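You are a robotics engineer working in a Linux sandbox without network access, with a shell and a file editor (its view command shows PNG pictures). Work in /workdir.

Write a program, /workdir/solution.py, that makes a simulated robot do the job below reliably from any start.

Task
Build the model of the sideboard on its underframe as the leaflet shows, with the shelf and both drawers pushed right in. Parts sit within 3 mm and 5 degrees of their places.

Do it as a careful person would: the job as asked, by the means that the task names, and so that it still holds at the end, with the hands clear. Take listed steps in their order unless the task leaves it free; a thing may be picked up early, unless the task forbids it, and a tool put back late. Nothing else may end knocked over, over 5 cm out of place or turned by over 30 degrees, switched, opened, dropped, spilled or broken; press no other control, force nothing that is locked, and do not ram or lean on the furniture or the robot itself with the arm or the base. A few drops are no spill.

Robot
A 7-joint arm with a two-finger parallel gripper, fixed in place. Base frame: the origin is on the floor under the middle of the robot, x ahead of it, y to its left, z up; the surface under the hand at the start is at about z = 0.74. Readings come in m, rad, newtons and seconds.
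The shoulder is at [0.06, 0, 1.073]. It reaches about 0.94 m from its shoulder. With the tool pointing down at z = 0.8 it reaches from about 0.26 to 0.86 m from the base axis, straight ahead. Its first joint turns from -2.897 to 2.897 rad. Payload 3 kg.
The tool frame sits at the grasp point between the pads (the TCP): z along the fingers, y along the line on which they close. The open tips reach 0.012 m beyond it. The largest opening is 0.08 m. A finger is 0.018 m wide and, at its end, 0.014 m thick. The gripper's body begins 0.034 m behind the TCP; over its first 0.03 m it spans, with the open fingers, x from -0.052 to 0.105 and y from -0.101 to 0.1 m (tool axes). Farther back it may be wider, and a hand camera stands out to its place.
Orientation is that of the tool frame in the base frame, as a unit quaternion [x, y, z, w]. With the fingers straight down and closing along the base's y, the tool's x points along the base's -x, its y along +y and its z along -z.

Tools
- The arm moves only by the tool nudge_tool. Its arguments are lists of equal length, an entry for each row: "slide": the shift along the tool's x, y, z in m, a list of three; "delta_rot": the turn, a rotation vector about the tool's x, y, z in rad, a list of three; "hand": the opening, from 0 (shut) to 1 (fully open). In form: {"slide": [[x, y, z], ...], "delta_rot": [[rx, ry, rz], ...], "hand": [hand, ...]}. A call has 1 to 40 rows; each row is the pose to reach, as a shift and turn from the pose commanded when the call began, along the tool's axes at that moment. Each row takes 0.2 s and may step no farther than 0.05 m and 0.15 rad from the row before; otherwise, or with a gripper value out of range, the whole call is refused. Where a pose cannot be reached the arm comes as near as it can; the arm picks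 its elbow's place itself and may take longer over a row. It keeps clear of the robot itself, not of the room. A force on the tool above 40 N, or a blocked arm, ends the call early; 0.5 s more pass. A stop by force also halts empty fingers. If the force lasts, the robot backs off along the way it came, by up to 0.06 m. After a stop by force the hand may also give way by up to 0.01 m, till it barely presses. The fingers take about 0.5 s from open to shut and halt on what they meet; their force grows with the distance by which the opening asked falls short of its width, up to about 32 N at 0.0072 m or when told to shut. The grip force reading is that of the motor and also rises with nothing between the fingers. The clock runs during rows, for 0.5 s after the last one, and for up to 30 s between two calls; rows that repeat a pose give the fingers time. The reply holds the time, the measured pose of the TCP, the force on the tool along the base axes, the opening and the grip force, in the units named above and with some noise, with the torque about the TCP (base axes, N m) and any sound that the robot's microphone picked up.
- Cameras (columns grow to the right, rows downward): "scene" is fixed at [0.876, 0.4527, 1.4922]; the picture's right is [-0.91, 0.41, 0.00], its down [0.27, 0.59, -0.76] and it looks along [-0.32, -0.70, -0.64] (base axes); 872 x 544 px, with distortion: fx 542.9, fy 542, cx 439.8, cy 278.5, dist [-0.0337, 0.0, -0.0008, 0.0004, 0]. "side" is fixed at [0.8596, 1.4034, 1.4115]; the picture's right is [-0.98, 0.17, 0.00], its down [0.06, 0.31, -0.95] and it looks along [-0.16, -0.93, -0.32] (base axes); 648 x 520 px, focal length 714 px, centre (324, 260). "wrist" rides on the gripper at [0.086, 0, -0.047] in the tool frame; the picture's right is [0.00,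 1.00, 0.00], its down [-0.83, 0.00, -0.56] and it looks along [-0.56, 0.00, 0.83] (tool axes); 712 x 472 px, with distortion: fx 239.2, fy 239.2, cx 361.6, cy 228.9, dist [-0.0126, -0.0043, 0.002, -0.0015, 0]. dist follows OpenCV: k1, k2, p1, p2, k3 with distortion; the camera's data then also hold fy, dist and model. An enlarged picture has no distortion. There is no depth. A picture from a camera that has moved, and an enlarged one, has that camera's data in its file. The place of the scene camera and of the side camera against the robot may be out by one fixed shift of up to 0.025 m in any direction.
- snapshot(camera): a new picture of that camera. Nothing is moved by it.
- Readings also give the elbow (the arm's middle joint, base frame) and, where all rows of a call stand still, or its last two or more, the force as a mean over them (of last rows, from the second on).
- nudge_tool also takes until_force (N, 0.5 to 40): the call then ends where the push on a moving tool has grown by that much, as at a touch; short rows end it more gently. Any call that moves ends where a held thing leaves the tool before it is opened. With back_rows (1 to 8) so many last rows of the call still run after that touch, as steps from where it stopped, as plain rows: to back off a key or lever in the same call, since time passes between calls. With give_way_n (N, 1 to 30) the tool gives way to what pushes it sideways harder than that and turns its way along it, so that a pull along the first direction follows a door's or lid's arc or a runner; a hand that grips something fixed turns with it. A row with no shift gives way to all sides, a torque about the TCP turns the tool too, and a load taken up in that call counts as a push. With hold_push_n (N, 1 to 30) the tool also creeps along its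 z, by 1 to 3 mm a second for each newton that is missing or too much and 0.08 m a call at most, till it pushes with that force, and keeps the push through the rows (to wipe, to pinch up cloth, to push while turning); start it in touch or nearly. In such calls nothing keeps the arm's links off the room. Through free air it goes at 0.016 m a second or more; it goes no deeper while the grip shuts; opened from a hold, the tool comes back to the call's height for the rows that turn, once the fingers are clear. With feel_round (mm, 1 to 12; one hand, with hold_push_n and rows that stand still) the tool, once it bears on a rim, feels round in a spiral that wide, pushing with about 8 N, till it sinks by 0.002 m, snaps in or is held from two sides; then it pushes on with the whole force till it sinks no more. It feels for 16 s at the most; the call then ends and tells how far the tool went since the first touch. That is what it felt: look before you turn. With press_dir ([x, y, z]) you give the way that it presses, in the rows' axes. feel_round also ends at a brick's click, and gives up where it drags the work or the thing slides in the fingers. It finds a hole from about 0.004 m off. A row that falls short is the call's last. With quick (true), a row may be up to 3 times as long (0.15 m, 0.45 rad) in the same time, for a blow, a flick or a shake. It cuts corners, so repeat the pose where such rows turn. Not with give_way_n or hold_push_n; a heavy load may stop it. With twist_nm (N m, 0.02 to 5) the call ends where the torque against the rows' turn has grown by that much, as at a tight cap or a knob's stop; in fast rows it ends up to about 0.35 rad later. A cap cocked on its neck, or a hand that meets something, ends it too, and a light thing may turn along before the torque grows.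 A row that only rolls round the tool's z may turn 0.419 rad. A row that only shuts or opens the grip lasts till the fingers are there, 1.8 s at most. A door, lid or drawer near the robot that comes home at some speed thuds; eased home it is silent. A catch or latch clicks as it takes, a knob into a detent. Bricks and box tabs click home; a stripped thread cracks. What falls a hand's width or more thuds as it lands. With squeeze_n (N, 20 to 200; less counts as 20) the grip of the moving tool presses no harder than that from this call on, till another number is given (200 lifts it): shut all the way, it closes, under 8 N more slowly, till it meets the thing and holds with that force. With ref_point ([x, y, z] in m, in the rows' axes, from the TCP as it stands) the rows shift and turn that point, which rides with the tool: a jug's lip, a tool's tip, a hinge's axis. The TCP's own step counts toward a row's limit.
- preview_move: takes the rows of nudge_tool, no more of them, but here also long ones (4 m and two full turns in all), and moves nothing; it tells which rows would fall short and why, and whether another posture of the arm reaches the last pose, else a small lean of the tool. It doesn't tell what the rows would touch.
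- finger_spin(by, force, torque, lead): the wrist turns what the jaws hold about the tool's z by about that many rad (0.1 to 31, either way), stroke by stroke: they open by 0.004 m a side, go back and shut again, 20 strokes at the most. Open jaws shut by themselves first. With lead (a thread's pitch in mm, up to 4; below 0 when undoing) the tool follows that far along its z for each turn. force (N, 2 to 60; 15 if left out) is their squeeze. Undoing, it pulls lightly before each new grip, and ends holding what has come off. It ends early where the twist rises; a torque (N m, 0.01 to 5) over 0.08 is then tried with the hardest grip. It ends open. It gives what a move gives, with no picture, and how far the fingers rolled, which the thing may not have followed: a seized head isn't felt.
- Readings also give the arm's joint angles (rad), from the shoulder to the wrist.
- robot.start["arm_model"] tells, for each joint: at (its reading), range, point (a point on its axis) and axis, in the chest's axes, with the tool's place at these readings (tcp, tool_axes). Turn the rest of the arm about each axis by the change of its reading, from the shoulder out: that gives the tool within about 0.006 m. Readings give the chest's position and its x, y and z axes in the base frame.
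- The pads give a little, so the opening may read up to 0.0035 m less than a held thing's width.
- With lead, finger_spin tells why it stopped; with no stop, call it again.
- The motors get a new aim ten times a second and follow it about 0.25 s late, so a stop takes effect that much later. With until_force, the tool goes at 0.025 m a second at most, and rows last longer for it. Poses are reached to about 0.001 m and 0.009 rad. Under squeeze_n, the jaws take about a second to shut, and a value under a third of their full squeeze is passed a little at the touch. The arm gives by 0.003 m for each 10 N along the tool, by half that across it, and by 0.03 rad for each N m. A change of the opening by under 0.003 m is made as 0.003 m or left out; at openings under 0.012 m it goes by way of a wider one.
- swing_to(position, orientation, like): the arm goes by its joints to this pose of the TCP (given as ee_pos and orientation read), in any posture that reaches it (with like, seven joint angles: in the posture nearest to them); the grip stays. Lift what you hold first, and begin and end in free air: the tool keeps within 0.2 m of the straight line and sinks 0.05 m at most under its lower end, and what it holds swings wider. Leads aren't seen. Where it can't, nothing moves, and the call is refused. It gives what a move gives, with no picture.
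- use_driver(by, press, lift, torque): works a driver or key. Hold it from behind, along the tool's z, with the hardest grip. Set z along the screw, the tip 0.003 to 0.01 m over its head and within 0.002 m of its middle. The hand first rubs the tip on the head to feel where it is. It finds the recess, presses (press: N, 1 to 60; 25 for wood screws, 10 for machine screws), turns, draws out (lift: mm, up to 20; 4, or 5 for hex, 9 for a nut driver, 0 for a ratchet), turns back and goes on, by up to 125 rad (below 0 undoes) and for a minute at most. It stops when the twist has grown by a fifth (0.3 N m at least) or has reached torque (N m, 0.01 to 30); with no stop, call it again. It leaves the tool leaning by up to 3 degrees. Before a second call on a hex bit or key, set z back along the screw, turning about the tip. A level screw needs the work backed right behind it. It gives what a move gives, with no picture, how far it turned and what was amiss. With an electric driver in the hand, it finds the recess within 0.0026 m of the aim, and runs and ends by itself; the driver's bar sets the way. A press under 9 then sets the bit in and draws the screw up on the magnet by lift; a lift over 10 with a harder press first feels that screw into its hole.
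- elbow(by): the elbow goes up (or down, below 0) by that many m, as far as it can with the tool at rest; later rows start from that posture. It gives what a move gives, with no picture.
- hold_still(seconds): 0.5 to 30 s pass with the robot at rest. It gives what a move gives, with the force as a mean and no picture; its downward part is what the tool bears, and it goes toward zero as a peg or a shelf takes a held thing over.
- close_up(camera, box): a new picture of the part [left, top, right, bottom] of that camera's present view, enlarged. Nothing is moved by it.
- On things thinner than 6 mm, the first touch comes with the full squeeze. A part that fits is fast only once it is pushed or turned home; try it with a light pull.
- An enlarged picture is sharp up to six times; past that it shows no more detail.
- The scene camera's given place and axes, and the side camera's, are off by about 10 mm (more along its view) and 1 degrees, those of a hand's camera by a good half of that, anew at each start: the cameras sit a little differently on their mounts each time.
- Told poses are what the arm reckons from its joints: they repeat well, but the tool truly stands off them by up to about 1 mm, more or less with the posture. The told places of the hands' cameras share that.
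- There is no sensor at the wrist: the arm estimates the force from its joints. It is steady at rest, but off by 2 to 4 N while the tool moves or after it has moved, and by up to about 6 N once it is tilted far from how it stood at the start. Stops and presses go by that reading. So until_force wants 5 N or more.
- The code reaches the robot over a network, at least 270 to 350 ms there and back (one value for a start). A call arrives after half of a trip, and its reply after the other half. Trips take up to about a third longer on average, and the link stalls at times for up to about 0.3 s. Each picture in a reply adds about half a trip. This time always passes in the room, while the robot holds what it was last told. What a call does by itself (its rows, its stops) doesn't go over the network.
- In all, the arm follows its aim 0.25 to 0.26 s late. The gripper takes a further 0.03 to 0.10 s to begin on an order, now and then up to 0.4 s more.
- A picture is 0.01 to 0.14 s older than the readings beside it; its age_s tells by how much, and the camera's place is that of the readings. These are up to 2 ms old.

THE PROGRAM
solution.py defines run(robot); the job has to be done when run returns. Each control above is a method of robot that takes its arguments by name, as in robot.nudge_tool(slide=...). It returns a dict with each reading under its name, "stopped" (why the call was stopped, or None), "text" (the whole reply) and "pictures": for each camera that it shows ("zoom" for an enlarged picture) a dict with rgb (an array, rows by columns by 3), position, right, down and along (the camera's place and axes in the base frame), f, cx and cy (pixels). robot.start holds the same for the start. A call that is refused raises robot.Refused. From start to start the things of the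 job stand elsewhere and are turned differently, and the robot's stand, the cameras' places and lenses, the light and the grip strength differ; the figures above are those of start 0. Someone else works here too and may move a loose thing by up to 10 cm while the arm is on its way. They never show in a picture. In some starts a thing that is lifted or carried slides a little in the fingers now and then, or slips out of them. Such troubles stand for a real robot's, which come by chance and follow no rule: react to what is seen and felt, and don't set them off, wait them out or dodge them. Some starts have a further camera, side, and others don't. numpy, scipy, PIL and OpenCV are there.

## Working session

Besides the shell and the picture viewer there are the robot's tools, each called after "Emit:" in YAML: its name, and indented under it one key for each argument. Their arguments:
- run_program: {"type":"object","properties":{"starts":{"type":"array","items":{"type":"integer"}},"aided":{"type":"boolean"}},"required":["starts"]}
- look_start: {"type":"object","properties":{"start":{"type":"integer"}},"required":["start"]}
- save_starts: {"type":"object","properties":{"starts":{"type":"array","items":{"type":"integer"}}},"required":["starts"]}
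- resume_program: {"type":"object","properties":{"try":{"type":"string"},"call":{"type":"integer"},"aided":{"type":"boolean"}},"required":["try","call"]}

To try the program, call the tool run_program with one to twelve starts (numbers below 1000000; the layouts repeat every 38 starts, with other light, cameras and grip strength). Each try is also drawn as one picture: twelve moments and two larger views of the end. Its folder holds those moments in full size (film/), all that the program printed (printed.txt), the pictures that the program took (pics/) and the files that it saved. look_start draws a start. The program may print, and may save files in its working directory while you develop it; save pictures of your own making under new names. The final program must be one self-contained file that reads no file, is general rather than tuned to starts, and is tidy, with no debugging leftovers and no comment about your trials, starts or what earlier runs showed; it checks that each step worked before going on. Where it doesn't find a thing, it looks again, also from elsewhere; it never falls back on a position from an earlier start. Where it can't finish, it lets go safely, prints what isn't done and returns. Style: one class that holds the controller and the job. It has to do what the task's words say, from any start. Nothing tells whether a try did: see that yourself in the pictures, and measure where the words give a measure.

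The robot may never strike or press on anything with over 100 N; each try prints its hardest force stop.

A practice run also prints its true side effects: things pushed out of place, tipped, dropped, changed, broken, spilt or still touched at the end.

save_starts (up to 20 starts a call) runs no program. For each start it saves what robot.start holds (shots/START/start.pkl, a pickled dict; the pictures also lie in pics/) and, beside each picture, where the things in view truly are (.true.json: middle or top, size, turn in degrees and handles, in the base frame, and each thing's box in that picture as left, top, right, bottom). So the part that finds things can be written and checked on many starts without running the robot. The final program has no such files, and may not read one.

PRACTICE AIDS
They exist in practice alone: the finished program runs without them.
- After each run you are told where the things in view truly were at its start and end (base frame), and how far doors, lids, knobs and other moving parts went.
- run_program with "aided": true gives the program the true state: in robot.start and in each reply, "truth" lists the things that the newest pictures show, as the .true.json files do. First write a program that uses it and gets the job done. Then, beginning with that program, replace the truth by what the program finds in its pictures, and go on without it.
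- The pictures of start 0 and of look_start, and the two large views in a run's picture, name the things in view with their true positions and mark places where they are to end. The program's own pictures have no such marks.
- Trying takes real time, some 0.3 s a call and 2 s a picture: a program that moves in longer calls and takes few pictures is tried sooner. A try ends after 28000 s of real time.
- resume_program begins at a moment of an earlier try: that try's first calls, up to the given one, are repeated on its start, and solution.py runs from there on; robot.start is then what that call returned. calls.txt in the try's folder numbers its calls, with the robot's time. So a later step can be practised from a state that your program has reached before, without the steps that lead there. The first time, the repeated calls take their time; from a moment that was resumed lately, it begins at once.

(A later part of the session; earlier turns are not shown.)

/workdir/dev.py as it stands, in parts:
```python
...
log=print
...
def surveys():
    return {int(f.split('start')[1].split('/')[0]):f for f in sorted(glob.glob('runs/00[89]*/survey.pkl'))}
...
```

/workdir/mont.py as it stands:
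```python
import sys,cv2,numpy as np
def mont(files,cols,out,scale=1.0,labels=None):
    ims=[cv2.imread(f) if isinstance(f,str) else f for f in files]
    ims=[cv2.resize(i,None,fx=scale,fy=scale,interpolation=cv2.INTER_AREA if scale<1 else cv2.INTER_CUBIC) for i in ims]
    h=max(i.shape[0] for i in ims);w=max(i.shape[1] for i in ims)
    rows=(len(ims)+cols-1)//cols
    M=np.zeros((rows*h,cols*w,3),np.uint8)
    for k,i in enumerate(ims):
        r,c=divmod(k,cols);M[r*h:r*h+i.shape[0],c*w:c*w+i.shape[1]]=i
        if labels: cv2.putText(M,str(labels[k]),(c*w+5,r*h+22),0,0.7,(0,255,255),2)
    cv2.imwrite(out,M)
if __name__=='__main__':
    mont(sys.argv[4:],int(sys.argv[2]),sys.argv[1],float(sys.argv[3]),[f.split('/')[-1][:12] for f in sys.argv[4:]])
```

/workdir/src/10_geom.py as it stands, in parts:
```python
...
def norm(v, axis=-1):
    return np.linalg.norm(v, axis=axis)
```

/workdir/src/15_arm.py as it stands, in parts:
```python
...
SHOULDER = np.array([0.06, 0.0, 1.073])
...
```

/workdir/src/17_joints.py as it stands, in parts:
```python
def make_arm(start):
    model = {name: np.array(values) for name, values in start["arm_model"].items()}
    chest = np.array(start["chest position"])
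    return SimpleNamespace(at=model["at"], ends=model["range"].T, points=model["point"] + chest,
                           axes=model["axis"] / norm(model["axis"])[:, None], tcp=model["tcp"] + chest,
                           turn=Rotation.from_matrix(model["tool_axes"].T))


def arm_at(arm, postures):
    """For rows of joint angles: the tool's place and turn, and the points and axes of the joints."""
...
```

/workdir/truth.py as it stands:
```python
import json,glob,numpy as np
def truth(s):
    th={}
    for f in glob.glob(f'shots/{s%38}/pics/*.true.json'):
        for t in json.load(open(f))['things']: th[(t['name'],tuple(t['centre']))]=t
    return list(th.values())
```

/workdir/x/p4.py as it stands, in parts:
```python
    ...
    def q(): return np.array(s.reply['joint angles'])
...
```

View /tmp/m.png

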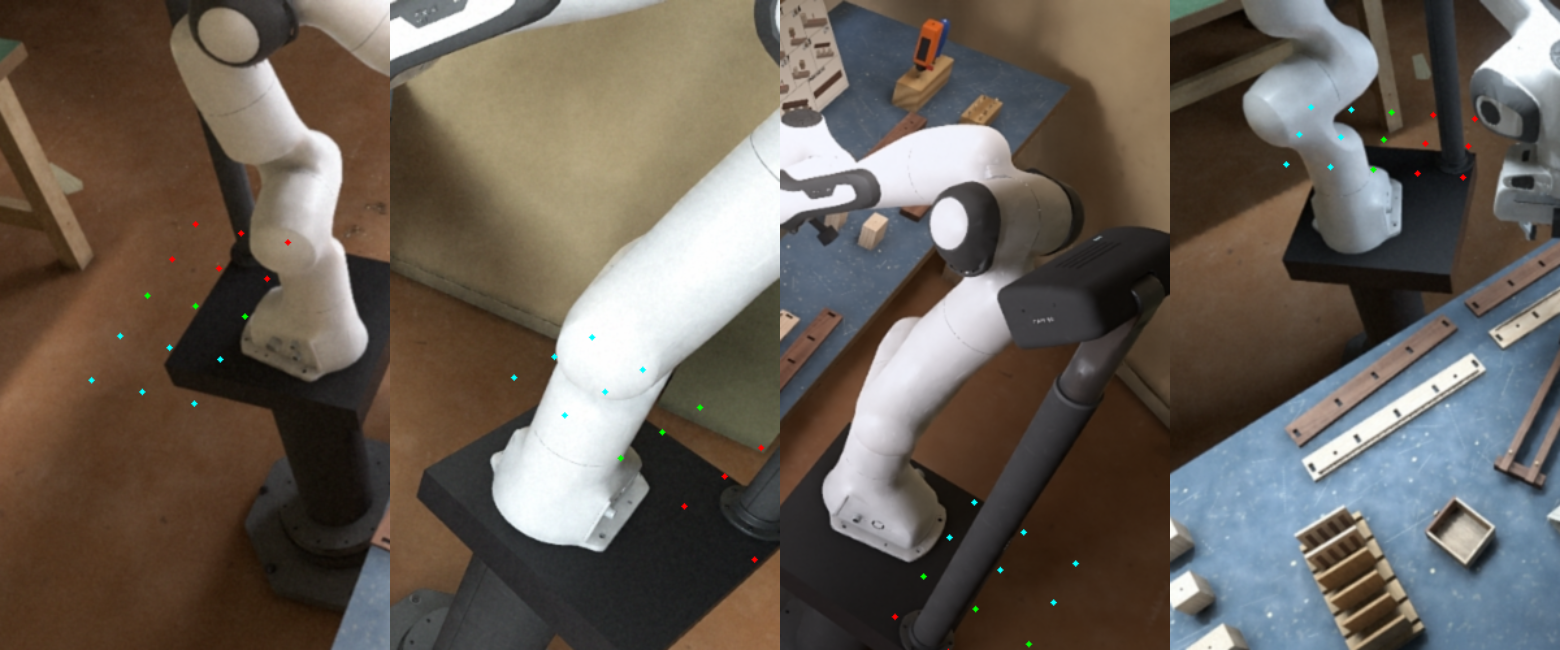

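```bash
cd /workdir; cat > /tmp/t.py <<'EOF'
import sys,re; sys.path.insert(0,'/workdir')
from dev import *
arm=make_arm(pickle.load(open('shots/0/start.pkl','rb')))
Q=[]
for f in glob.glob('runs/0[12]*/log.txt'):
    for l in open(f):
        m=re.search(r' q(\S+) w',l)
        if m and 'MISS' not in l and m[1].count(',')==6: Q.append(m[1])
Q=np.array([[float(v) for v in q.split(',')] for q in set(Q)])
def info(Q):
    pl,tu,P,A=arm_at(arm,Q); mast=np.array([-0.15,0.17])
    R=tu.as_matrix(); ends=np.stack([pl+R@np.array(v) for v in ((0,.1,-.07),(0,-.1,-.07),(.107,0,-.06))],1)
    return np.c_[norm(P[:,3,:2]-mast),norm(P[:,2,:2]-mast),P[:,3],norm(P[:,4,:2]-SHOULDER[:2]),P[:,4,2],norm(ends[...,:2]-SHOULDER[:2]).min(1),pl[:,2]]
I=info(Q); print(len(Q),'elbow-mast, upper-mast, elbow xyz, wrist r z, hand r, tcp z')
for k in (0,5,7):
    for i in np.argsort(I[:,k])[:4]: print(k,Q[i],I[i])
print('bad'); B=np.array([[-0.54,-0.85,0.69,2.8,0.56,1.13,-1.59],[-0.74,-1,0.86,2.78,0.74,1.25,-1.74],[1.299,-1.56,-1.082,3.035,-1.082,1.609,-0.401]]); print(info(B))
EOF
python3 /tmp/t.py
```

```text
1634 elbow-mast, upper-mast, elbow xyz, wrist r z, hand r, tcp z
0 [-0.5 -0.9  0.7  2.8  0.6  1.1 -1.6] [ 0.06  0.05 -0.1   0.15  1.32  0.24  1.23  0.24  1.04]
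0 [ 0.  -0.8  0.8  2.5  0.6  1.3 -0.5] [ 0.11  0.17 -0.13  0.06  1.33  0.31  1.3   0.28  1.1 ]
0 [-0.5 -0.7  0.6  2.7  0.4  1.1 -0.3] [ 0.11  0.08 -0.05  0.11  1.36  0.27  1.25  0.24  1.04]
0 [-0.1 -0.7  0.7  2.6  0.4  1.2 -0.4] [ 0.12  0.15 -0.09  0.07  1.36  0.29  1.27  0.26  1.06]
5 [-1.3  0.2 -0.   3.  -0.  -0.5  0. ] [ 0.4   0.32  0.1  -0.14  1.37  0.2   0.98  0.25  0.83]
5 [-1.3  0.2  0.   3.  -0.  -0.5  0. ] [ 0.4   0.32  0.1  -0.14  1.37  0.2   0.98  0.25  0.83]
5 [-1.2  0.2 -0.   3.  -0.  -0.5  0. ] [ 0.4   0.33  0.11 -0.13  1.37  0.2   0.98  0.25  0.83]
5 [-1.2  0.2 -0.1  3.  -0.  -0.5  0. ] [ 0.4   0.33  0.1  -0.14  1.37  0.2   0.98  0.25  0.83]
7 [-1.4 -0.7  1.6  3.   2.2  0.5 -1.5] [0.26 0.18 0.11 0.22 1.31 0.22 1.03 0.18 0.85]
7 [ 0.5  0.1 -0.2  3.   0.1  0.1 -1.5] [0.34 0.28 0.17 0.04 1.38 0.21 1.   0.19 0.79]
7 [ 0.4 -0.  -0.2  3.  -0.   0.2 -1.4] [0.33 0.27 0.14 0.02 1.39 0.22 1.02 0.2  0.81]
7 [ 2.   0.8 -1.3  2.9  2.   0.5 -1. ] [0.2  0.12 0.03 0.25 1.28 0.25 1.   0.2  0.82]
bad
[[ 0.07  0.05 -0.08  0.15  1.33  0.24  1.23  0.23  1.02]
 [ 0.09  0.02 -0.07  0.21  1.29  0.25  1.23  0.23  1.02]
 [ 0.53  0.49  0.05 -0.32  1.12  0.19  1.17  0.15  0.96]]
```

```bash
cd /workdir; cat t_find.py | head -30; python3 -c "
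from dev import *
S=surveys(); print(sorted(S)); d=pickle.load(open(S[list(S)[0]],'rb')); print(type(d), len(d), type(d[0]))"; grep -l "surveyed" runs/*/log.txt | sed 's/.*start//; s/\/log.txt//' | sort -nu | tr '\n' ' '
```

```text
from dev import *
C=pickle.load(open('cals.pkl','rb')); S=surveys()
ims=[]
for s in map(int,sys.argv[1:]):
    V=[make_view(d['pic'],0.08,C[s][0]) for d in pickle.load(open(S[s],'rb'))]; m=middle(s); t=time.time(); print('start',s,end=': ')
    job=Sideboard(SimpleNamespace(start=pickle.load(open(f'shots/{s}/start.pkl','rb')))); ok=job.find_kit(V,m)
    T=truth(s); e=[]
    for th in job.things:
        c=[norm(np.array(t['centre'][:2])-th.pose[:2,3]) for t in T if th.kind.split()[0] in t['name'] and th.kind.split()[-1] in t['name']]
        if c: e.append(min(c)*1e3)
    print(ok,'maxerr %.1f'%max(e),'%.0fs'%(time.time()-t))
    pickle.dump(job.things,open(f'v/things{s}.pkl','wb'))
    G=level_grid(m,0.8,0.003,0.75); T=[top_view(v,G) for v in V]; A=np.ma.median(np.ma.array([t[0] for t in T],mask=~np.array([t[1] for t in T])[...,None].repeat(3,-1)),0).filled(0)[...,::-1].astype(np.uint8).copy()
    for th in job.things:
        for p in (apply(th.pose,SHAPES[th.kind].points)[:,:2]-G[0,0,:2])/0.003:
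            if 0<p.min() and p.max()<len(A): A[int(p[0]),int(p[1])]=(0,255,0)
    cv2.imwrite(f'v/top{s}.png',A[::-1,::-1])
[0, 1, 2, 6, 9, 13, 15, 19, 21, 24, 29, 31, 33, 35]
<class 'list'> 8 <class 'dict'>
0 1 2 3 4 5 6 7 8 10 11 12 29 33 
```

```bash
cd /workdir; ls; wc -l src/*.py; cat build.py; cat src/10_geom.py src/15_arm.py src/17_joints.py
```

```text
bl.sh
brief.sh
build.py
calan.pkl
cals.pkl
dev.py
dim.py
e1.py
e2.py
e3.py
e4.py
ik.py
layouts.pkl
models.pkl
mont.py
old
pics
q.py
q2.py
q3.py
q4.py
runs
shots
solution.py
src
start0
sub.py
t_cal.py
t_find.py
truth.py
v
x
   60 src/10_geom.py
  102 src/15_arm.py
   36 src/17_joints.py
  107 src/20_shapes.py
   77 src/25_kit.py
  161 src/30_vision.py
  171 src/35_find.py
  259 src/50_robot.py
   60 src/60_handle.py
  178 src/65_handle.py
  227 src/70_job.py
   77 src/90_dev.py
 1515 total
import sys,glob,os
src=''.join(open(f).read() for f in sorted(glob.glob('/workdir/src/[0-8]*.py')))
if sys.argv[1]=='final':
    src=''.join(l for l in src.splitlines(True) if '#DEV' not in l).rstrip()+'\n'
else:
    src+='\n'+open('/workdir/src/90_dev.py').read()+'\n'+open(sys.argv[1]).read()
compile(src,'solution.py','exec'); open('/workdir/solution.py','w').write(src)
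import itertools
from types import SimpleNamespace

import cv2
import numpy as np
from scipy import fft
from scipy.ndimage import gaussian_filter
from scipy.optimize import least_squares
from scipy.spatial.transform import Rotation

MM = 0.001
EYE = np.eye(4)


# ---------------------------------------------------------------- poses (4 x 4 matrices)

def pose(position=(0, 0, 0), turn=(0, 0, 0)):
    """A pose from a position and a rotation vector or matrix."""
    turn = np.asarray(turn, float)
    result = np.eye(4)
    result[:3, :3] = turn if turn.ndim == 2 else Rotation.from_rotvec(turn).as_matrix()
    result[:3, 3] = position
    return result


def flat(x, y, z=0.0, yaw=0.0):
    return pose((x, y, z), (0, 0, yaw))


def at_mm(x, y, z, degrees=0):
    return flat(x * MM, y * MM, z * MM, np.radians(degrees))


def inv(a):
    return pose(-a[:3, :3].T @ a[:3, 3], a[:3, :3].T)


def apply(a, points):
    return np.asarray(points, float) @ a[:3, :3].T + a[:3, 3]


def shifted(a, by):
    return pose(a[:3, 3] + by, a[:3, :3])


def rotvec(a):
    return Rotation.from_matrix(a[:3, :3]).as_rotvec()


def yaw_of(a):
    return np.arctan2(a[1, 0], a[0, 0])


def wrap(angle):
    return (angle + np.pi) % (2 * np.pi) - np.pi


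def norm(v, axis=-1):
    return np.linalg.norm(v, axis=axis)

# ---------------------------------------------------------------- the arm and its hand

SHOULDER = np.array([0.06, 0.0, 1.073])
DOWN = np.diag([-1.0, 1.0, -1.0])
UP = np.array([0.0, 0.0, 1.0])
CAMERA_MOUNT = pose((0.0858, 0.0, -0.0479), Rotation.from_euler("zy", (np.pi / 2, -0.5974)).as_matrix())
TABLE_HEIGHT = 0.74
WIDEST = 0.08
ROW_SHIFT, ROW_TURN, ROWS = 0.045, 0.14, 40
TWIST_LIMITS = (-2.07, 3.64)
UPPER_ARM, FOREARM = 0.3266, 0.3928
ARM_LENGTH = UPPER_ARM + FOREARM


def to_polar(tool):
    """Bearing and distance from the shoulder, height, twist of the hand and its lean."""
    x, y = tool[:2, 3] - SHOULDER[:2]
    bearing = np.arctan2(y, x)
    turn = flat(0, 0, 0, -bearing)[:3, :3] @ tool[:3, :3]
    axis = np.cross(-UP, turn[:, 2])
    lean = axis / max(norm(axis), 1e-9) * np.arctan2(norm(axis), -turn[2, 2])
    middle = np.mean(TWIST_LIMITS)
    twist = middle + wrap(yaw_of(pose(turn=-lean)[:3, :3] @ turn @ DOWN) - middle)
    return np.array([bearing, np.hypot(x, y), tool[2, 3], twist, lean[0], lean[1]])


def from_polar(bearing, radius, height, twist=0.0, lean_x=0.0, lean_y=0.0):
    """The tool pose; with no twist and lean it points down, its camera toward the robot."""
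    return (flat(*SHOULDER[:2], 0, bearing) @ pose((radius, 0, height), (lean_x, lean_y, 0))
            @ flat(0, 0, 0, twist) @ pose(turn=DOWN))


def stretch(tool):
    """How far the wrist is from the shoulder at this tool pose."""
    to_hand = tool[:3, 3] - 0.207 * tool[:3, 2] - SHOULDER
    along = to_hand @ tool[:3, 2]
    return np.hypot(along, np.sqrt(to_hand @ to_hand - along ** 2) - 0.088)


def cramp(tool):
    """Zero where the wrist has room to bend back for this pose, above one where it may not."""
    _, radius, height, _, _, lean = to_polar(tool)
    wrist = complex(radius, height - SHOULDER[2]) - (0.088 - 0.207j) * np.exp(-1j * lean)
    fold = np.arccos(np.clip((FOREARM ** 2 + abs(wrist) ** 2 - UPPER_ARM ** 2) / (2 * FOREARM * abs(wrist)), -1, 1))
    return max(0, fold - np.angle(wrist) - lean - 1.75) / 0.15


def within_reach(tool):
    """The pose, drawn toward the robot if the arm is too short for it."""
    outward = (tool[:3, 3] - SHOULDER) * (1, 1, 0)
    return shifted(tool, -outward / norm(outward) * 1.1 * max(0, stretch(tool) - ARM_LENGTH + 0.006))


def uncramped(tool):
    """Near the robot a leaning tool can't rise: gives the upright pose over it, or else the pose itself."""
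    bearing, radius, height, twist, *lean = to_polar(tool)
    return from_polar(bearing, radius, height + 0.07, twist) if radius < 0.5 and norm(lean) > 0.2 else tool


def strain(tool):
    """Zero where the arm gets to this pose with ease, above one where it may not."""
    twist = to_polar(tool)[3]
    return (max(0, stretch(tool) - ARM_LENGTH + 0.02) / 0.012
            + max(0, TWIST_LIMITS[0] + 0.3 - twist, twist - TWIST_LIMITS[1] + 0.3) / 0.4)


def rows_between(start, end, shift=ROW_SHIFT, turn=ROW_TURN):
    """Poses on the straight way from start to end."""
    way, spin = end[:3, 3] - start[:3, 3], rotvec(inv(start) @ end)
    count = int(np.ceil(max(norm(way) / shift, norm(spin) / turn, 1e-6)))
    return [shifted(start @ pose(turn=spin * part), way * part) for part in np.arange(1, count + 1) / count]


def rows_around(start, end):
    """Poses on the way round the robot from one set of polar values to another."""
    change = np.abs(end - start)
    way = np.hypot(change[0] * max(start[1], end[1]), norm(change[1:3]))
    spin = np.hypot(abs((end - start)[[0, 3]].sum()), norm(change[4:])) + change[0] * max(norm(start[4:]), norm(end[4:]))
    count = int(np.ceil(max(way / ROW_SHIFT, spin / ROW_TURN, 1e-6)))
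    return [from_polar(*(start + (end - start) * part)) for part in np.arange(1, count + 1) / count]


def hand_boxes(opening):
    """Boxes round the fingers, the body, the camera and the wrist, in the tool frame."""
    half = opening / MM / 2
    fingers = [box(width, (side * half, side * (half + thickness)), span) for side in (-1, 1)
               for width, thickness, span in ((18, 14, (-8, 12)), (21, 20, (-20, -8)), (21, 27, (-34, -20)))]
    return np.array(fingers + [box(46, 202, (-55, -34)), box(63, 202, (-100, -55)), box((-52, -28), 60, (-85, -45)),
                               box((30, 107), 30, (-100, -44)), box(96, 96, (-260, -100))])


def tool_at(x, y, z, yaw=0, lean=0):
    """A tool pose in a thing's frame (mm, degrees).

    With no yaw it closes along y, its camera toward -x; a lean above zero lifts the camera.
    """
    return at_mm(x, y, z, yaw) @ pose(turn=DOWN) @ pose(turn=(0, np.radians(lean), 0))


def make_grip(tool, width, spare):
    return SimpleNamespace(pose=tool, width=width * MM, opening=min((width + spare) * MM, WIDEST))

def make_arm(start):
    model = {name: np.array(values) for name, values in start["arm_model"].items()}
    chest = np.array(start["chest position"])
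    return SimpleNamespace(at=model["at"], ends=model["range"].T, points=model["point"] + chest,
                           axes=model["axis"] / norm(model["axis"])[:, None], tcp=model["tcp"] + chest,
                           turn=Rotation.from_matrix(model["tool_axes"].T))


def arm_at(arm, postures):
    """For rows of joint angles: the tool's place and turn, and the points and axes of the joints."""
    turn, shift = Rotation.identity(len(postures)), np.zeros((len(postures), 3))
    points, axes = [], []
    for point, axis, angles in zip(arm.points, arm.axes, (postures - arm.at).T):
        points.append(turn.apply(point) + shift)
        axes.append(turn.apply(axis))
        turn = turn * Rotation.from_rotvec(np.outer(angles, axis))
        shift = points[-1] - turn.apply(point)
    return turn.apply(arm.tcp) + shift, turn * arm.turn, np.stack(points, 1), np.stack(axes, 1)


def follow(arm, postures, tool):
    """Bring each posture to the tool pose by the least turns of its joints.

    Gives the new postures, how far they miss, the way in which each can swivel with the tool at rest, and the joints' points.
    """
    for _ in range(4):
        place, turn, points, axes = arm_at(arm, postures)
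        miss = np.c_[tool[:3, 3] - place, 0.2 * (Rotation.from_matrix(tool[:3, :3]) * turn.inv()).as_rotvec()]
        slopes = np.concatenate([np.cross(axes, place[:, None] - points), 0.2 * axes], 2)
        inverse = slopes @ np.linalg.inv(slopes.transpose(0, 2, 1) @ slopes + 1e-5 * np.eye(6))
        postures = postures + np.clip(np.einsum("njk,nk->nj", inverse, miss), -0.4, 0.4)
    idle = np.eye(7) - inverse @ slopes.transpose(0, 2, 1)
    swivel = idle[np.arange(len(idle)), norm(idle).argmax(1)]
    return postures, norm(miss), swivel / norm(swivel)[:, None], points
```

```bash
cd /workdir; cat src/20_shapes.py src/25_kit.py
```

```text
# ---------------------------------------------------------------- shapes

def box(x, y, z):
    """A box from its spans in mm; a single number is a span about zero."""
    spans = [(-s / 2, s / 2) if np.isscalar(s) else sorted(s) for s in (x, y, z)]
    return np.array(spans, float).T * MM


def about(middle, size):
    return middle - size / 2, middle + size / 2


def make_shape(solids, cuts=(), rings=()):
    """Points on the edges of a solid made of boxes and on rings (pose, radius in mm), and boxes that fill it."""
    ticks = [np.unique(np.round([b[:, k] for b in list(solids) + list(cuts)], 6)) for k in range(3)]
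    middles = np.stack(np.meshgrid(*[(t[1:] + t[:-1]) / 2 for t in ticks], indexing="ij"), -1)
    full = np.zeros(middles.shape[:3], bool)
    for boxes, value in ((solids, True), (cuts, False)):
        for low, high in boxes:
            full[((middles > low) & (middles < high)).all(-1)] = value
    padded = np.pad(full, 1)
    points, along, outward, weight = [], [], [], []
    for axis in range(3):
        a, b = (axis + 1) % 3, (axis + 2) % 3
        cells = padded.transpose(a, b, axis).astype(int)
        for i, j in np.ndindex(len(ticks[a]), len(ticks[b])):
            around = cells[i:i + 2, j:j + 2].reshape(4, -1)
            sides = np.array([[1, 1, -1, -1], [1, -1, 1, -1]]) @ around * (around.sum(0) % 2)
            begin = 0
            for side, run in itertools.groupby(map(tuple, sides.T)):
                end = begin + len(list(run))
                if any(side):
                    low, high = ticks[axis][begin - 1], ticks[axis][end - 1]
                    length = (high - low) / MM
                    count = int(np.ceil(length / (2.0 if length < 30 else 4.0)))
                    inset = min(1.3, length / 2) * MM
                    for value in np.linspace(low + inset, high - inset, count):
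                        points.append(np.roll([value, ticks[a][i], ticks[b][j]], axis))
                        along.append(np.eye(3)[axis])
                        outward.append(np.roll([0, *side], axis))
                        weight.append(1.0 if around[:, begin].sum() == 1 else 0.4)
                begin = end
    for ring, radius in rings:
        for angle in np.linspace(0, 2 * np.pi, 10, endpoint=False):
            spoke = ring @ flat(0, 0, 0, angle)
            points.append(apply(spoke, (radius * MM, 0, 0)))
            along.append(spoke[:3, 1])
            outward.append(spoke[:3, 2])
            weight.append(1.0)
    boxes = []
    while full.any():
        low = np.argwhere(full)[0]
        high = low + 1
        for axis in range(3):
            while high[axis] < full.shape[axis] and full[tuple(map(slice, low, high + np.eye(3, dtype=int)[axis]))].all():
                high[axis] += 1
        full[tuple(map(slice, low, high))] = False
        boxes.append([[ticks[k][corner[k]] for k in range(3)] for corner in (low, high)])
    return SimpleNamespace(points=np.array(points), along=np.array(along, float), weight=np.array(weight),
                           outward=np.array(outward, float), solids=[(EYE, np.array(boxes))],
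                           hull=np.array([[t[0] for t in ticks], [t[-1] for t in ticks]]))


def placed(shape, where):
    """The solids of a shape at a pose."""
    return [(where @ at, boxes) for at, boxes in shape.solids]


def corners(shape):
    return np.array(list(itertools.product(*shape.hull.T)))


def apart(shape, a, b):
    """How far a shape's corners move, at most, from one pose to another."""
    return norm(apply(a, corners(shape)) - apply(b, corners(shape))).max()


def join(members):
    """One shape from pairs of shape and pose."""
    def turned(name):
        return np.vstack([getattr(shape, name) @ at[:3, :3].T for shape, at in members])
    points = np.vstack([apply(at, shape.points) for shape, at in members])
    return SimpleNamespace(points=points, hull=np.array([points.min(0), points.max(0)]),
                           along=turned("along"), outward=turned("outward"),
                           weight=np.concatenate([shape.weight for shape, _ in members]),
                           solids=[solid for shape, at in members for solid in placed(shape, at)])


def clearance(solids, obstacles, far=0.05):
    """A lower bound of the distance between two sets of solids; below zero they overlap."""
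    def unpack(group):
        return (np.vstack([apply(at, boxes.mean(1)) for at, boxes in group]),
                np.vstack([np.repeat(at[None, :3, :3], len(boxes), 0) for at, boxes in group]).transpose(0, 2, 1),
                np.vstack([(boxes[:, 1] - boxes[:, 0]) / 2 for _, boxes in group]))
    (middle_a, axes_a, half_a), (middle_b, axes_b, half_b) = unpack(solids), unpack(obstacles)
    outside = np.abs(np.einsum("abk,bjk->abj", middle_a[:, None] - middle_b, axes_b)) - half_b
    a, b = np.nonzero(norm(np.maximum(outside, 0)) - norm(half_a)[:, None] < far)
    crossed = np.cross(axes_a[a, :, None], axes_b[b, None]).reshape(-1, 9, 3)
    crossed = np.where(norm(crossed)[..., None] > 1e-3, crossed, UP)
    ways = np.hstack([axes_a[a], axes_b[b], crossed / norm(crossed)[..., None]])
    gaps = np.abs(np.einsum("nwk,nk->nw", ways, middle_a[a] - middle_b[b]))
    for axes, half in ((axes_a[a], half_a[a]), (axes_b[b], half_b[b])):
        gaps -= np.einsum("nwj,nj->nw", np.abs(ways @ axes.transpose(0, 2, 1)), half)
    return min(gaps.max(1).min(initial=far), far) if len(a) else far


# ---------------------------------------------------------------- the kit (mm)
# The model's x runs along it, its y to the back. Plates have their thickness along their own x.

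STATIONS = (-163, -78, 0, 78, 163)
BAYS = [(a + b) / 2 for a, b in zip(STATIONS, STATIONS[1:])]
RACK_SLOTS = [-87.5 + 35 * k for k in range(6)]
MORTISES = [box(about(x, 7.7), 16.7, (0, 11)) for x in STATIONS]
UPRIGHT = [box(7, 89.5, (10.5, 96.5))] + [box(7, about(y, 16), (0, 107)) for y in (-22.5, 22.5)]
LEAFLET_SLOPE = pose(turn=(np.pi / 3, 0, 0))
KNOB = at_mm(0, -51.3, 19.35) @ pose(turn=(np.pi / 2, 0, 0))
HALF_TURN = flat(0, 0, 0, np.pi)


def rack_shape(slot):
    return make_shape([box(200, 100, (0, 30))], [box(about(x, slot), 100, (8, 30)) for x in RACK_SLOTS])


SHAPES = {
    "underframe": make_shape([box(300, about(y, 14), (24, 36)) for y in (-22.5, 22.5)]
                             + [box(about(x, 18), 84, (0, 24)) for x in (-135, 135)],
                             rings=[(at_mm(x, y, 44), 1.8) for x in (-120, 120) for y in (-22.5, 22.5)]),
    "bottom board": make_shape([box(342, 44.6, (0, 11))], MORTISES + [box(319, (13.3, 19.0), (5, 11))],
                               [(at_mm(x, 0, 11), 3.35) for x in (-120, 120)]),
    "top board": make_shape([box(348, 44.6, (0, 11))], MORTISES),
    "upright": make_shape(UPRIGHT),
    "grooved upright": make_shape(UPRIGHT, [box((-3.5, -1.1), 89.5, (50.5, 56.5))]),
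    "wide panel": make_shape([box(5, 76.6, (0, 94))]),
    "narrow panel": make_shape([box(5, 69.5, (0, 94))]),
    "door": make_shape([box(5, 77, (0, 94))]),
    "shelf": make_shape([box(5, 74.4, (0, 80.5))]),
    "drawer": make_shape([box(69.8, 80, (0, 38.7))], [box(61.8, (-35, 36), (3, 38.7))], [(KNOB, 5.3)]),
    "upright rack": rack_shape(8.4),
    "panel rack": rack_shape(6.4),
    "leaflet": join([(make_shape([box(420, (6, 306), (-2, 0)), box((8, 191), (30, 80), (0, 0.3))]), LEAFLET_SLOPE)]),
}
# Heights of the edges by which a thing is found from above.
LEVELS = {"underframe": (36,), "bottom board": (11,), "top board": (11,), "drawer": (38.7,), "upright rack": (30, 104.5, 115),
          "panel rack": (30, 102), "leaflet": (5, 26, 69, 265)}
PANELS = ("wide panel", "narrow panel", "door")
RACK_CONTENTS = {
    "upright rack": ["grooved upright"] * 2 + ["upright"] * 3 + ["shelf"],
    "panel rack": ["door", "door", "wide panel", "narrow panel", "narrow panel", "wide panel"],
}


def in_slot(index):
    """Where a plate stands in a rack."""
    return at_mm(RACK_SLOTS[index], 0, 8)


def board_grips(depth, off_middle=0):
    """Across the board, the finger tips so many mm below its top."""
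    return [make_grip(tool_at(x, 0, 23 - depth, yaw), 44.6, 7.4) for yaw in (0, 180) for x in {off_middle, -off_middle}]


def face_grips(kind):
    """On a plate's two faces, from above."""
    thickness, height = (7, 79) if "upright" in kind else (5, 78)
    return [make_grip(tool_at(0, 0, height, yaw), thickness, 9) for yaw in (90, -90)]


def edge_grips(kind):
    """On a plate's two edges, leaning so that the arm reaches farther."""
    width, height = (61, 109.5) if "upright" in kind else (np.ptp(SHAPES[kind].hull[:, 1]) / MM, 88)
    inward = 0.2 * ("upright" in kind)
    return [make_grip(tool_at(side * inward * lean, 0, height, 90 + 90 * -side, lean), width, 10)
            for side in (-1, 1) for lean in (15, 20, 25, 30, 35)]


SHELF_LEVEL = pose(turn=[[0, 1, 0], [0, 0, -1], [-1, 0, 0]])
SHELF_PIVOT = at_mm(0, 0, 4)
SHELF_GRIPS = [make_grip(tool_at(0, 0, 69.5, 180, 45) @ inv(SHELF_PIVOT), 74.4, 10)]
DRAWER_GRIPS = [make_grip(tool_at(0, -37, 36, 90, -28), 69.8, 11)]
DRAWER_SHIFT_GRIPS = [make_grip(tool_at(0, y, 33, yaw, lean), 69.8, 11) for yaw in (90, -90) for y in (0, -25, 25) for lean in (0, 20, -20)]
BAY_DEPTH = 80.9 * MM
```

```bash
cd /workdir; cat src/50_robot.py
```

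```text
# ---------------------------------------------------------------- the job

LYING = np.array([5 * MM, 5 * MM, 0.3 * MM, 0.002, 0.002, 0.1])
TAPS = [(0, 0)] + [(radius * MM * np.cos(angle), radius * MM * np.sin(angle))
                   for radius, count in ((1.3, 4), (2.2, 8)) for angle in np.arange(count) * 2 * np.pi / count]
ROBOT_COLUMN = (EYE, np.array([box((-150, 170), 280, (0, 1200))]))


class Stuck(Exception):
    """The job can't go on."""


class Lost(Exception):
    """The part is no longer in the fingers."""


class Sideboard:
    """Drives the arm and builds the model."""

    def __init__(self, robot):
        self.robot = robot
        self.reply = robot.start
        self.offset = np.zeros(3)
        self.offsets = []
        self.aim = self.tool()
        self.aim_doubt = 1.0
        self.opening = WIDEST
        self.correction = EYE
        self.lens = make_view(robot.start["pictures"]["wrist"], WIDEST, EYE)
        self.table = TABLE_HEIGHT
        self.things = []
        self.model = None
        self.held = None
        self.hold = EYE
        self.grip = None
        self.ground = None
        self.done = 0

    # ------------------------------------------------------------ moving

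    def tool(self):
        """The measured pose of the tool, in the frame in which the wrist camera is told."""
        return pose(self.reply["ee_pos"] + self.offset, Rotation.from_quat(self.reply["orientation"]).as_matrix())

    def send(self, rows, free=True, **options):
        """Go through these poses; tells whether the arm got to the last one.

        Rows count from the commanded pose, which is never told, so it is reckoned along and
        drawn toward the readings whenever the tool stands free.
        """
        while rows:
            steps = list(itertools.takewhile(lambda step: norm(rotvec(step)) < 2.9, (inv(self.aim) @ row for row in rows[:ROWS])))
            self.reply = self.robot.nudge_tool(slide=[step[:3, 3].tolist() for step in steps],
                                               delta_rot=[rotvec(step).tolist() for step in steps],
                                               hand=[self.opening / WIDEST] * len(steps), **options)
            self.aim, rows = rows[len(steps) - 1], rows[len(steps):]
            miss = inv(self.aim) @ self.tool()
            if self.held and not self.opening and self.reply["gripper_width"] < self.grip.width / 3:
                self.aim, self.aim_doubt = self.tool(), 1.0
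                log('LOST', self.reply['text'][-600:].replace('\n', ' / '), self.reply['stopped'])  #DEV
                raise Lost
            if self.reply["stopped"] or norm(miss[:3, 3]) > 0.012 or norm(rotvec(miss)) > 0.06:
                self.aim, self.aim_doubt = self.tool(), 1.0
                return False
            if free:
                way = max(norm(step[:3, 3]) for step in steps)
                shift_doubt = self.aim_doubt * (1 + (way / 0.08) ** 2)
                self.aim = self.aim @ pose(miss[:3, 3] * shift_doubt / (1 + shift_doubt),
                                           rotvec(miss) * self.aim_doubt / (1 + self.aim_doubt))
                self.aim_doubt = self.aim_doubt / (1 + self.aim_doubt) + 0.002
        return True

    def line(self, goal, step=0.02, rest=1, **options):
        return self.send(rows_between(self.aim, goal, step) + [goal] * rest, **options)

    def set_hand(self, opening, **options):
        self.opening = float(np.clip(opening, 0, WIDEST))
        self.send([self.aim], free=False, **options)

    def moving_solids(self, tools):
        """The hand at each of these tool poses, and the part in it with room to slide down."""
        boxes = hand_boxes(max(self.opening, self.reply["gripper_width"]))
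        solids = [(tool, boxes) for tool in tools]
        if self.held:
            solids += [(shifted(tool @ self.hold, -UP * 0.015), SHAPES[self.held.kind].hull[None]) for tool in tools]
        return solids

    def stands(self, thing, without=()):
        return not any(thing is other for other in (self.held, *without))

    def solids(self, *without):
        """All that stands on the table."""
        return [solid for thing in self.things if self.stands(thing, without) for solid in placed(SHAPES[thing.kind], thing.pose)]

    def obstacles(self, *without):
        return self.solids(*without) + [ROBOT_COLUMN, (flat(0, 0, self.table), np.array([box(3000, 3000, (-100, 0))]))]

    def unwind(self):
        """Swing the arm, high over the table, back into the posture with its elbow on top."""
        log('NOTE unwind', self.reply['joint angles'])  #DEV
        bearing, _, _, twist = to_polar(self.aim)[:4]
        self.send(self.route(from_polar(bearing, 0.48, 1.08, twist)))
        if self.aim[2, 3] < 1.0:
            self.reply = self.robot.elbow(by=0.3)
            self.send(self.route(from_polar(bearing, 0.55, 1.08)))
        if self.aim[2, 3] < 1.0:
            raise Stuck("the arm can't rise")
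        goal = from_polar(bearing, 0.4, 1.1)
        self.reply = self.robot.swing_to(position=(goal[:3, 3] - self.offset).tolist(), like=[bearing, -0.45, 0, 2.5, 0, 1.05, 0],
                                         orientation=Rotation.from_matrix(goal[:3, :3]).as_quat().tolist())
        self.aim, self.aim_doubt = self.tool(), 1.0

    def travel(self, goal):
        """Go to a pose in free air, from a better posture if the arm has wound itself up."""
        if abs(self.reply["joint angles"][2]) > 1.1 and not self.held and norm(goal[:3, 3] - self.aim[:3, 3]) > 0.1:
            self.unwind()
        if not self.send(self.route(goal)):
            self.unwind()
            if not self.send(self.route(goal)) and norm(goal[:3, 3] - self.aim[:3, 3]) > 0.04:
                raise Stuck("the arm doesn't get to where it has to be")

    def route(self, goal):
        """Rows that go up, round the robot clear of all things, and down to the goal."""
        way = norm(goal[:3, 3] - self.aim[:3, 3])
        if way < 0.03 and norm(rotvec(inv(goal) @ self.aim)) < 0.3:
            return rows_between(self.aim, goal) + [goal]
        first, last = uncramped(self.aim), uncramped(goal)
        start, end = to_polar(first), to_polar(last)
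        obstacles = self.obstacles()
        if way > 0.15:
            obstacles.append((flat(0, 0, self.table), np.array([box(3000, 3000, (0, 70))])))
        best = None
        for height, radius in itertools.product(start[2] + np.array([0, 0.02, 0.04, 0.07, 0.1, 0.13, 0.16, 0.2, 0.25, 0.32]), (None, 0.5, 0.42)):
            stops = [np.r_[p[0], r or p[1], height, p[3:]] for p, r in ((start, None), (start, radius), (end, radius), (end, None))]
            across = [within_reach(row) for a, b in zip(stops, stops[1:]) if np.any(a != b) for row in rows_around(a, b)]
            room = clearance(self.moving_solids(across or [goal]), obstacles)
            if best is None or room > best[0] + 2 * MM:
                best = room, within_reach(from_polar(*stops[0])), across
            if room > 0.015:
                break
        _, raised, across = best
        rows = [self.aim]
        for stop in (first, raised, *across, last, goal):
            if norm((stop - rows[-1]).ravel()) > 1e-4:
                rows += rows_between(rows[-1], stop, ROW_SHIFT + MM, ROW_TURN + 0.005) + [stop] * (stop is raised)
        return rows[1:] + [goal]

    # ------------------------------------------------------------ seeing

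    def look(self, points=None):
        """A view from the wrist, enlarged to these points if any are given."""
        reply = None
        if points is not None:
            view = self.lens
            view.pose = self.tool() @ CAMERA_MOUNT @ self.correction
            size = np.array(view.image.shape[1::-1])
            pixels = project(view, points)
            pixels = pixels[in_picture(view, pixels)]
            if len(pixels):
                low, high = pixels.min(0), pixels.max(0)
                half = size / 2 * np.clip(((high - low + 30) / size).max(), 0.17, 1)
                middle = np.clip((low + high) / 2, half, size - half)
                if half[0] < 0.42 * size[0]:
                    reply = self.robot.close_up(camera="wrist", box=np.r_[middle - half, middle + half].astype(int).tolist())
        reply = reply or self.robot.snapshot(camera="wrist")
        view = make_view(next(iter(reply["pictures"].values())), self.reply["gripper_width"], self.correction)
        self.offsets.append(view.tool[:3, 3] - self.reply["ee_pos"])
        change = np.median(self.offsets[-9:], 0) - self.offset
        self.offset, self.aim = self.offset + change, shifted(self.aim, change)
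        if self.held:
            view.hand += placed(SHAPES[self.held.kind], view.tool @ self.hold)
        return view

    def add(self, kind, where, base=None, seat=None):
        self.things.append(SimpleNamespace(kind=kind, pose=where, home=where, eased=None, base=base, seat=seat))
        return self.things[-1]

    def all_of(self, kind):
        return [thing for thing in self.things if thing.kind == kind]

    def members(self, base):
        return [thing for thing in self.things if thing.base is base]

    def whole(self, base):
        """The shape of a thing with all that sits in it."""
        return join([(SHAPES[base.kind], EYE)] + [(SHAPES[part.kind], inv(base.pose) @ part.pose) for part in self.members(base)])

    def shift_whole(self, base, where):
        for part in self.members(base):
            part.pose = where @ inv(base.pose) @ part.pose
        base.pose = where

    def find(self, views, shape, levels, middle, reach, without=(), two_ways=True, base=None):
        """Places on the table for a shape, clear of the known things and of each other, the best first."""
        base = flat(0, 0, self.table) if base is None else base
        others = self.solids(*without)
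        taken = [(thing.pose, SHAPES[thing.kind].hull[None]) for thing in self.things if self.stands(thing, without)] + [ROBOT_COLUMN]
        fits, seen = [], []
        for guess in likely_poses(views, shape, base, self.table + np.array(levels) * MM, middle, reach, np.pi if two_ways else 2 * np.pi):
            if clearance([(guess, shape.hull[None])], taken) > -8 * MM:
                guess = search_pose(views, shape, guess, others, (5 * MM, 5 * MM, 0, 0, 0, 0.04), 4)
                fits += [fit_pose(views, shape, guess @ turn, others, LYING) for turn in (EYE, HALF_TURN)[:1 + two_ways]]
        for fit in sorted(fits, key=lambda fit: -fit.support):
            if fit.count > 40 and clearance([(fit.pose, shape.hull[None])], taken) > -8 * MM:
                seen.append(fit)
                taken.append((fit.pose, shape.hull[None]))
        return seen

    def survey(self):
        """Look over the table, learn how the camera sits, and find the kit."""
        scene = self.robot.start["pictures"]["scene"]
        spot = scene["position"] + scene["along"] * (self.table - scene["position"][2]) / scene["along"][2]
        bearing = np.arctan2(*(spot - SHOULDER)[1::-1])
        middle = from_polar(bearing, 0.45, self.table)[:3, 3]
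        side = 1 if to_polar(self.aim)[0] > bearing else -1
        self.line(shifted(self.aim, UP * (1.1 - self.aim[2, 3])), 0.04, 0)
        tours = ([(0.65 * side, 0.38, 1.08), (0.55 * side, 0.54, 1.1, 0.9 * side), (0.1 * side, 0.52, 1.08, 1.7), (0, 0.42, 1.1, 3.0, 0, -0.3),
                  (0, 0.36, 1.04), (-0.1 * side, 0.52, 1.08, -1.5), (-0.55 * side, 0.54, 1.1, -0.9 * side), (-0.65 * side, 0.38, 1.08)],
                 [(-side, 0.5, 1.06, 0.8), (-0.3 * side, 0.45, 1.03, 0.5), (0.3 * side, 0.45, 1.03, -0.5), (side, 0.5, 1.06, -0.8)])
        views = []
        for tour in tours:
            for turn, *rest in tour:
                self.travel(from_polar(bearing + turn, *rest))
                views.append(self.look())
            self.correction, self.table, marks = calibrate(views, middle)
            if marks > 60 and self.find_kit(views, middle):
                return
        raise Stuck("the kit was not found on the table")

    def find_kit(self, views, middle):
        self.things = []
        for kind, number, least in (("bottom board", 2, 0.7), ("top board", 2, 0.7), ("underframe", 1, 0.65), ("upright rack", 1, 0.55),
                                    ("panel rack", 1, 0.55), ("drawer", 2, 0.62), ("leaflet", 1, 0.6)):
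            contents = RACK_CONTENTS.get(kind, [])
            shape = join([(SHAPES[kind], EYE)] + [(SHAPES[name], in_slot(k)) for k, name in enumerate(contents)])
            fits = self.find(views, shape, LEVELS[kind], middle, 0.65, two_ways=kind not in ("upright rack", "leaflet"))[:number]
            if len(fits) < number or fits[-1].support < least:
                return False
            for fit in fits:
                if kind == "underframe" and fit.pose[:3, 1] @ (fit.pose[:3, 3] - SHOULDER) < 0:
                    fit.pose = fit.pose @ HALF_TURN
                base = self.add(kind, fit.pose)
                if kind == "drawer":
                    self.tell_front(views, base)
                for k, name in enumerate(contents):
                    self.add(name, fit.pose @ in_slot(k), base, in_slot(k))
        self.model = self.all_of("underframe")[0]
        feet = np.vstack([apply(thing.pose, corners(SHAPES[thing.kind]))[:, :2] for thing in self.things if thing.kind != "leaflet"])
        self.ground = cv2.convexHull(feet.astype(np.float32))
        return True

    def tell_front(self, views, drawer):
        """Turn what is known of a drawer so that its dark wall is its front."""
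        rims = np.array([[(x, y, 39) for x in range(-24, 25, 4)] for y in (-37.5, 37.5)]) * MM
        front, back = brightness(views, apply(drawer.pose, rims), self.solids(drawer))
        log('     front %.2f' % (front / back))  #DEV
        if front > back:
            drawer.pose = drawer.pose @ HALF_TURN
```

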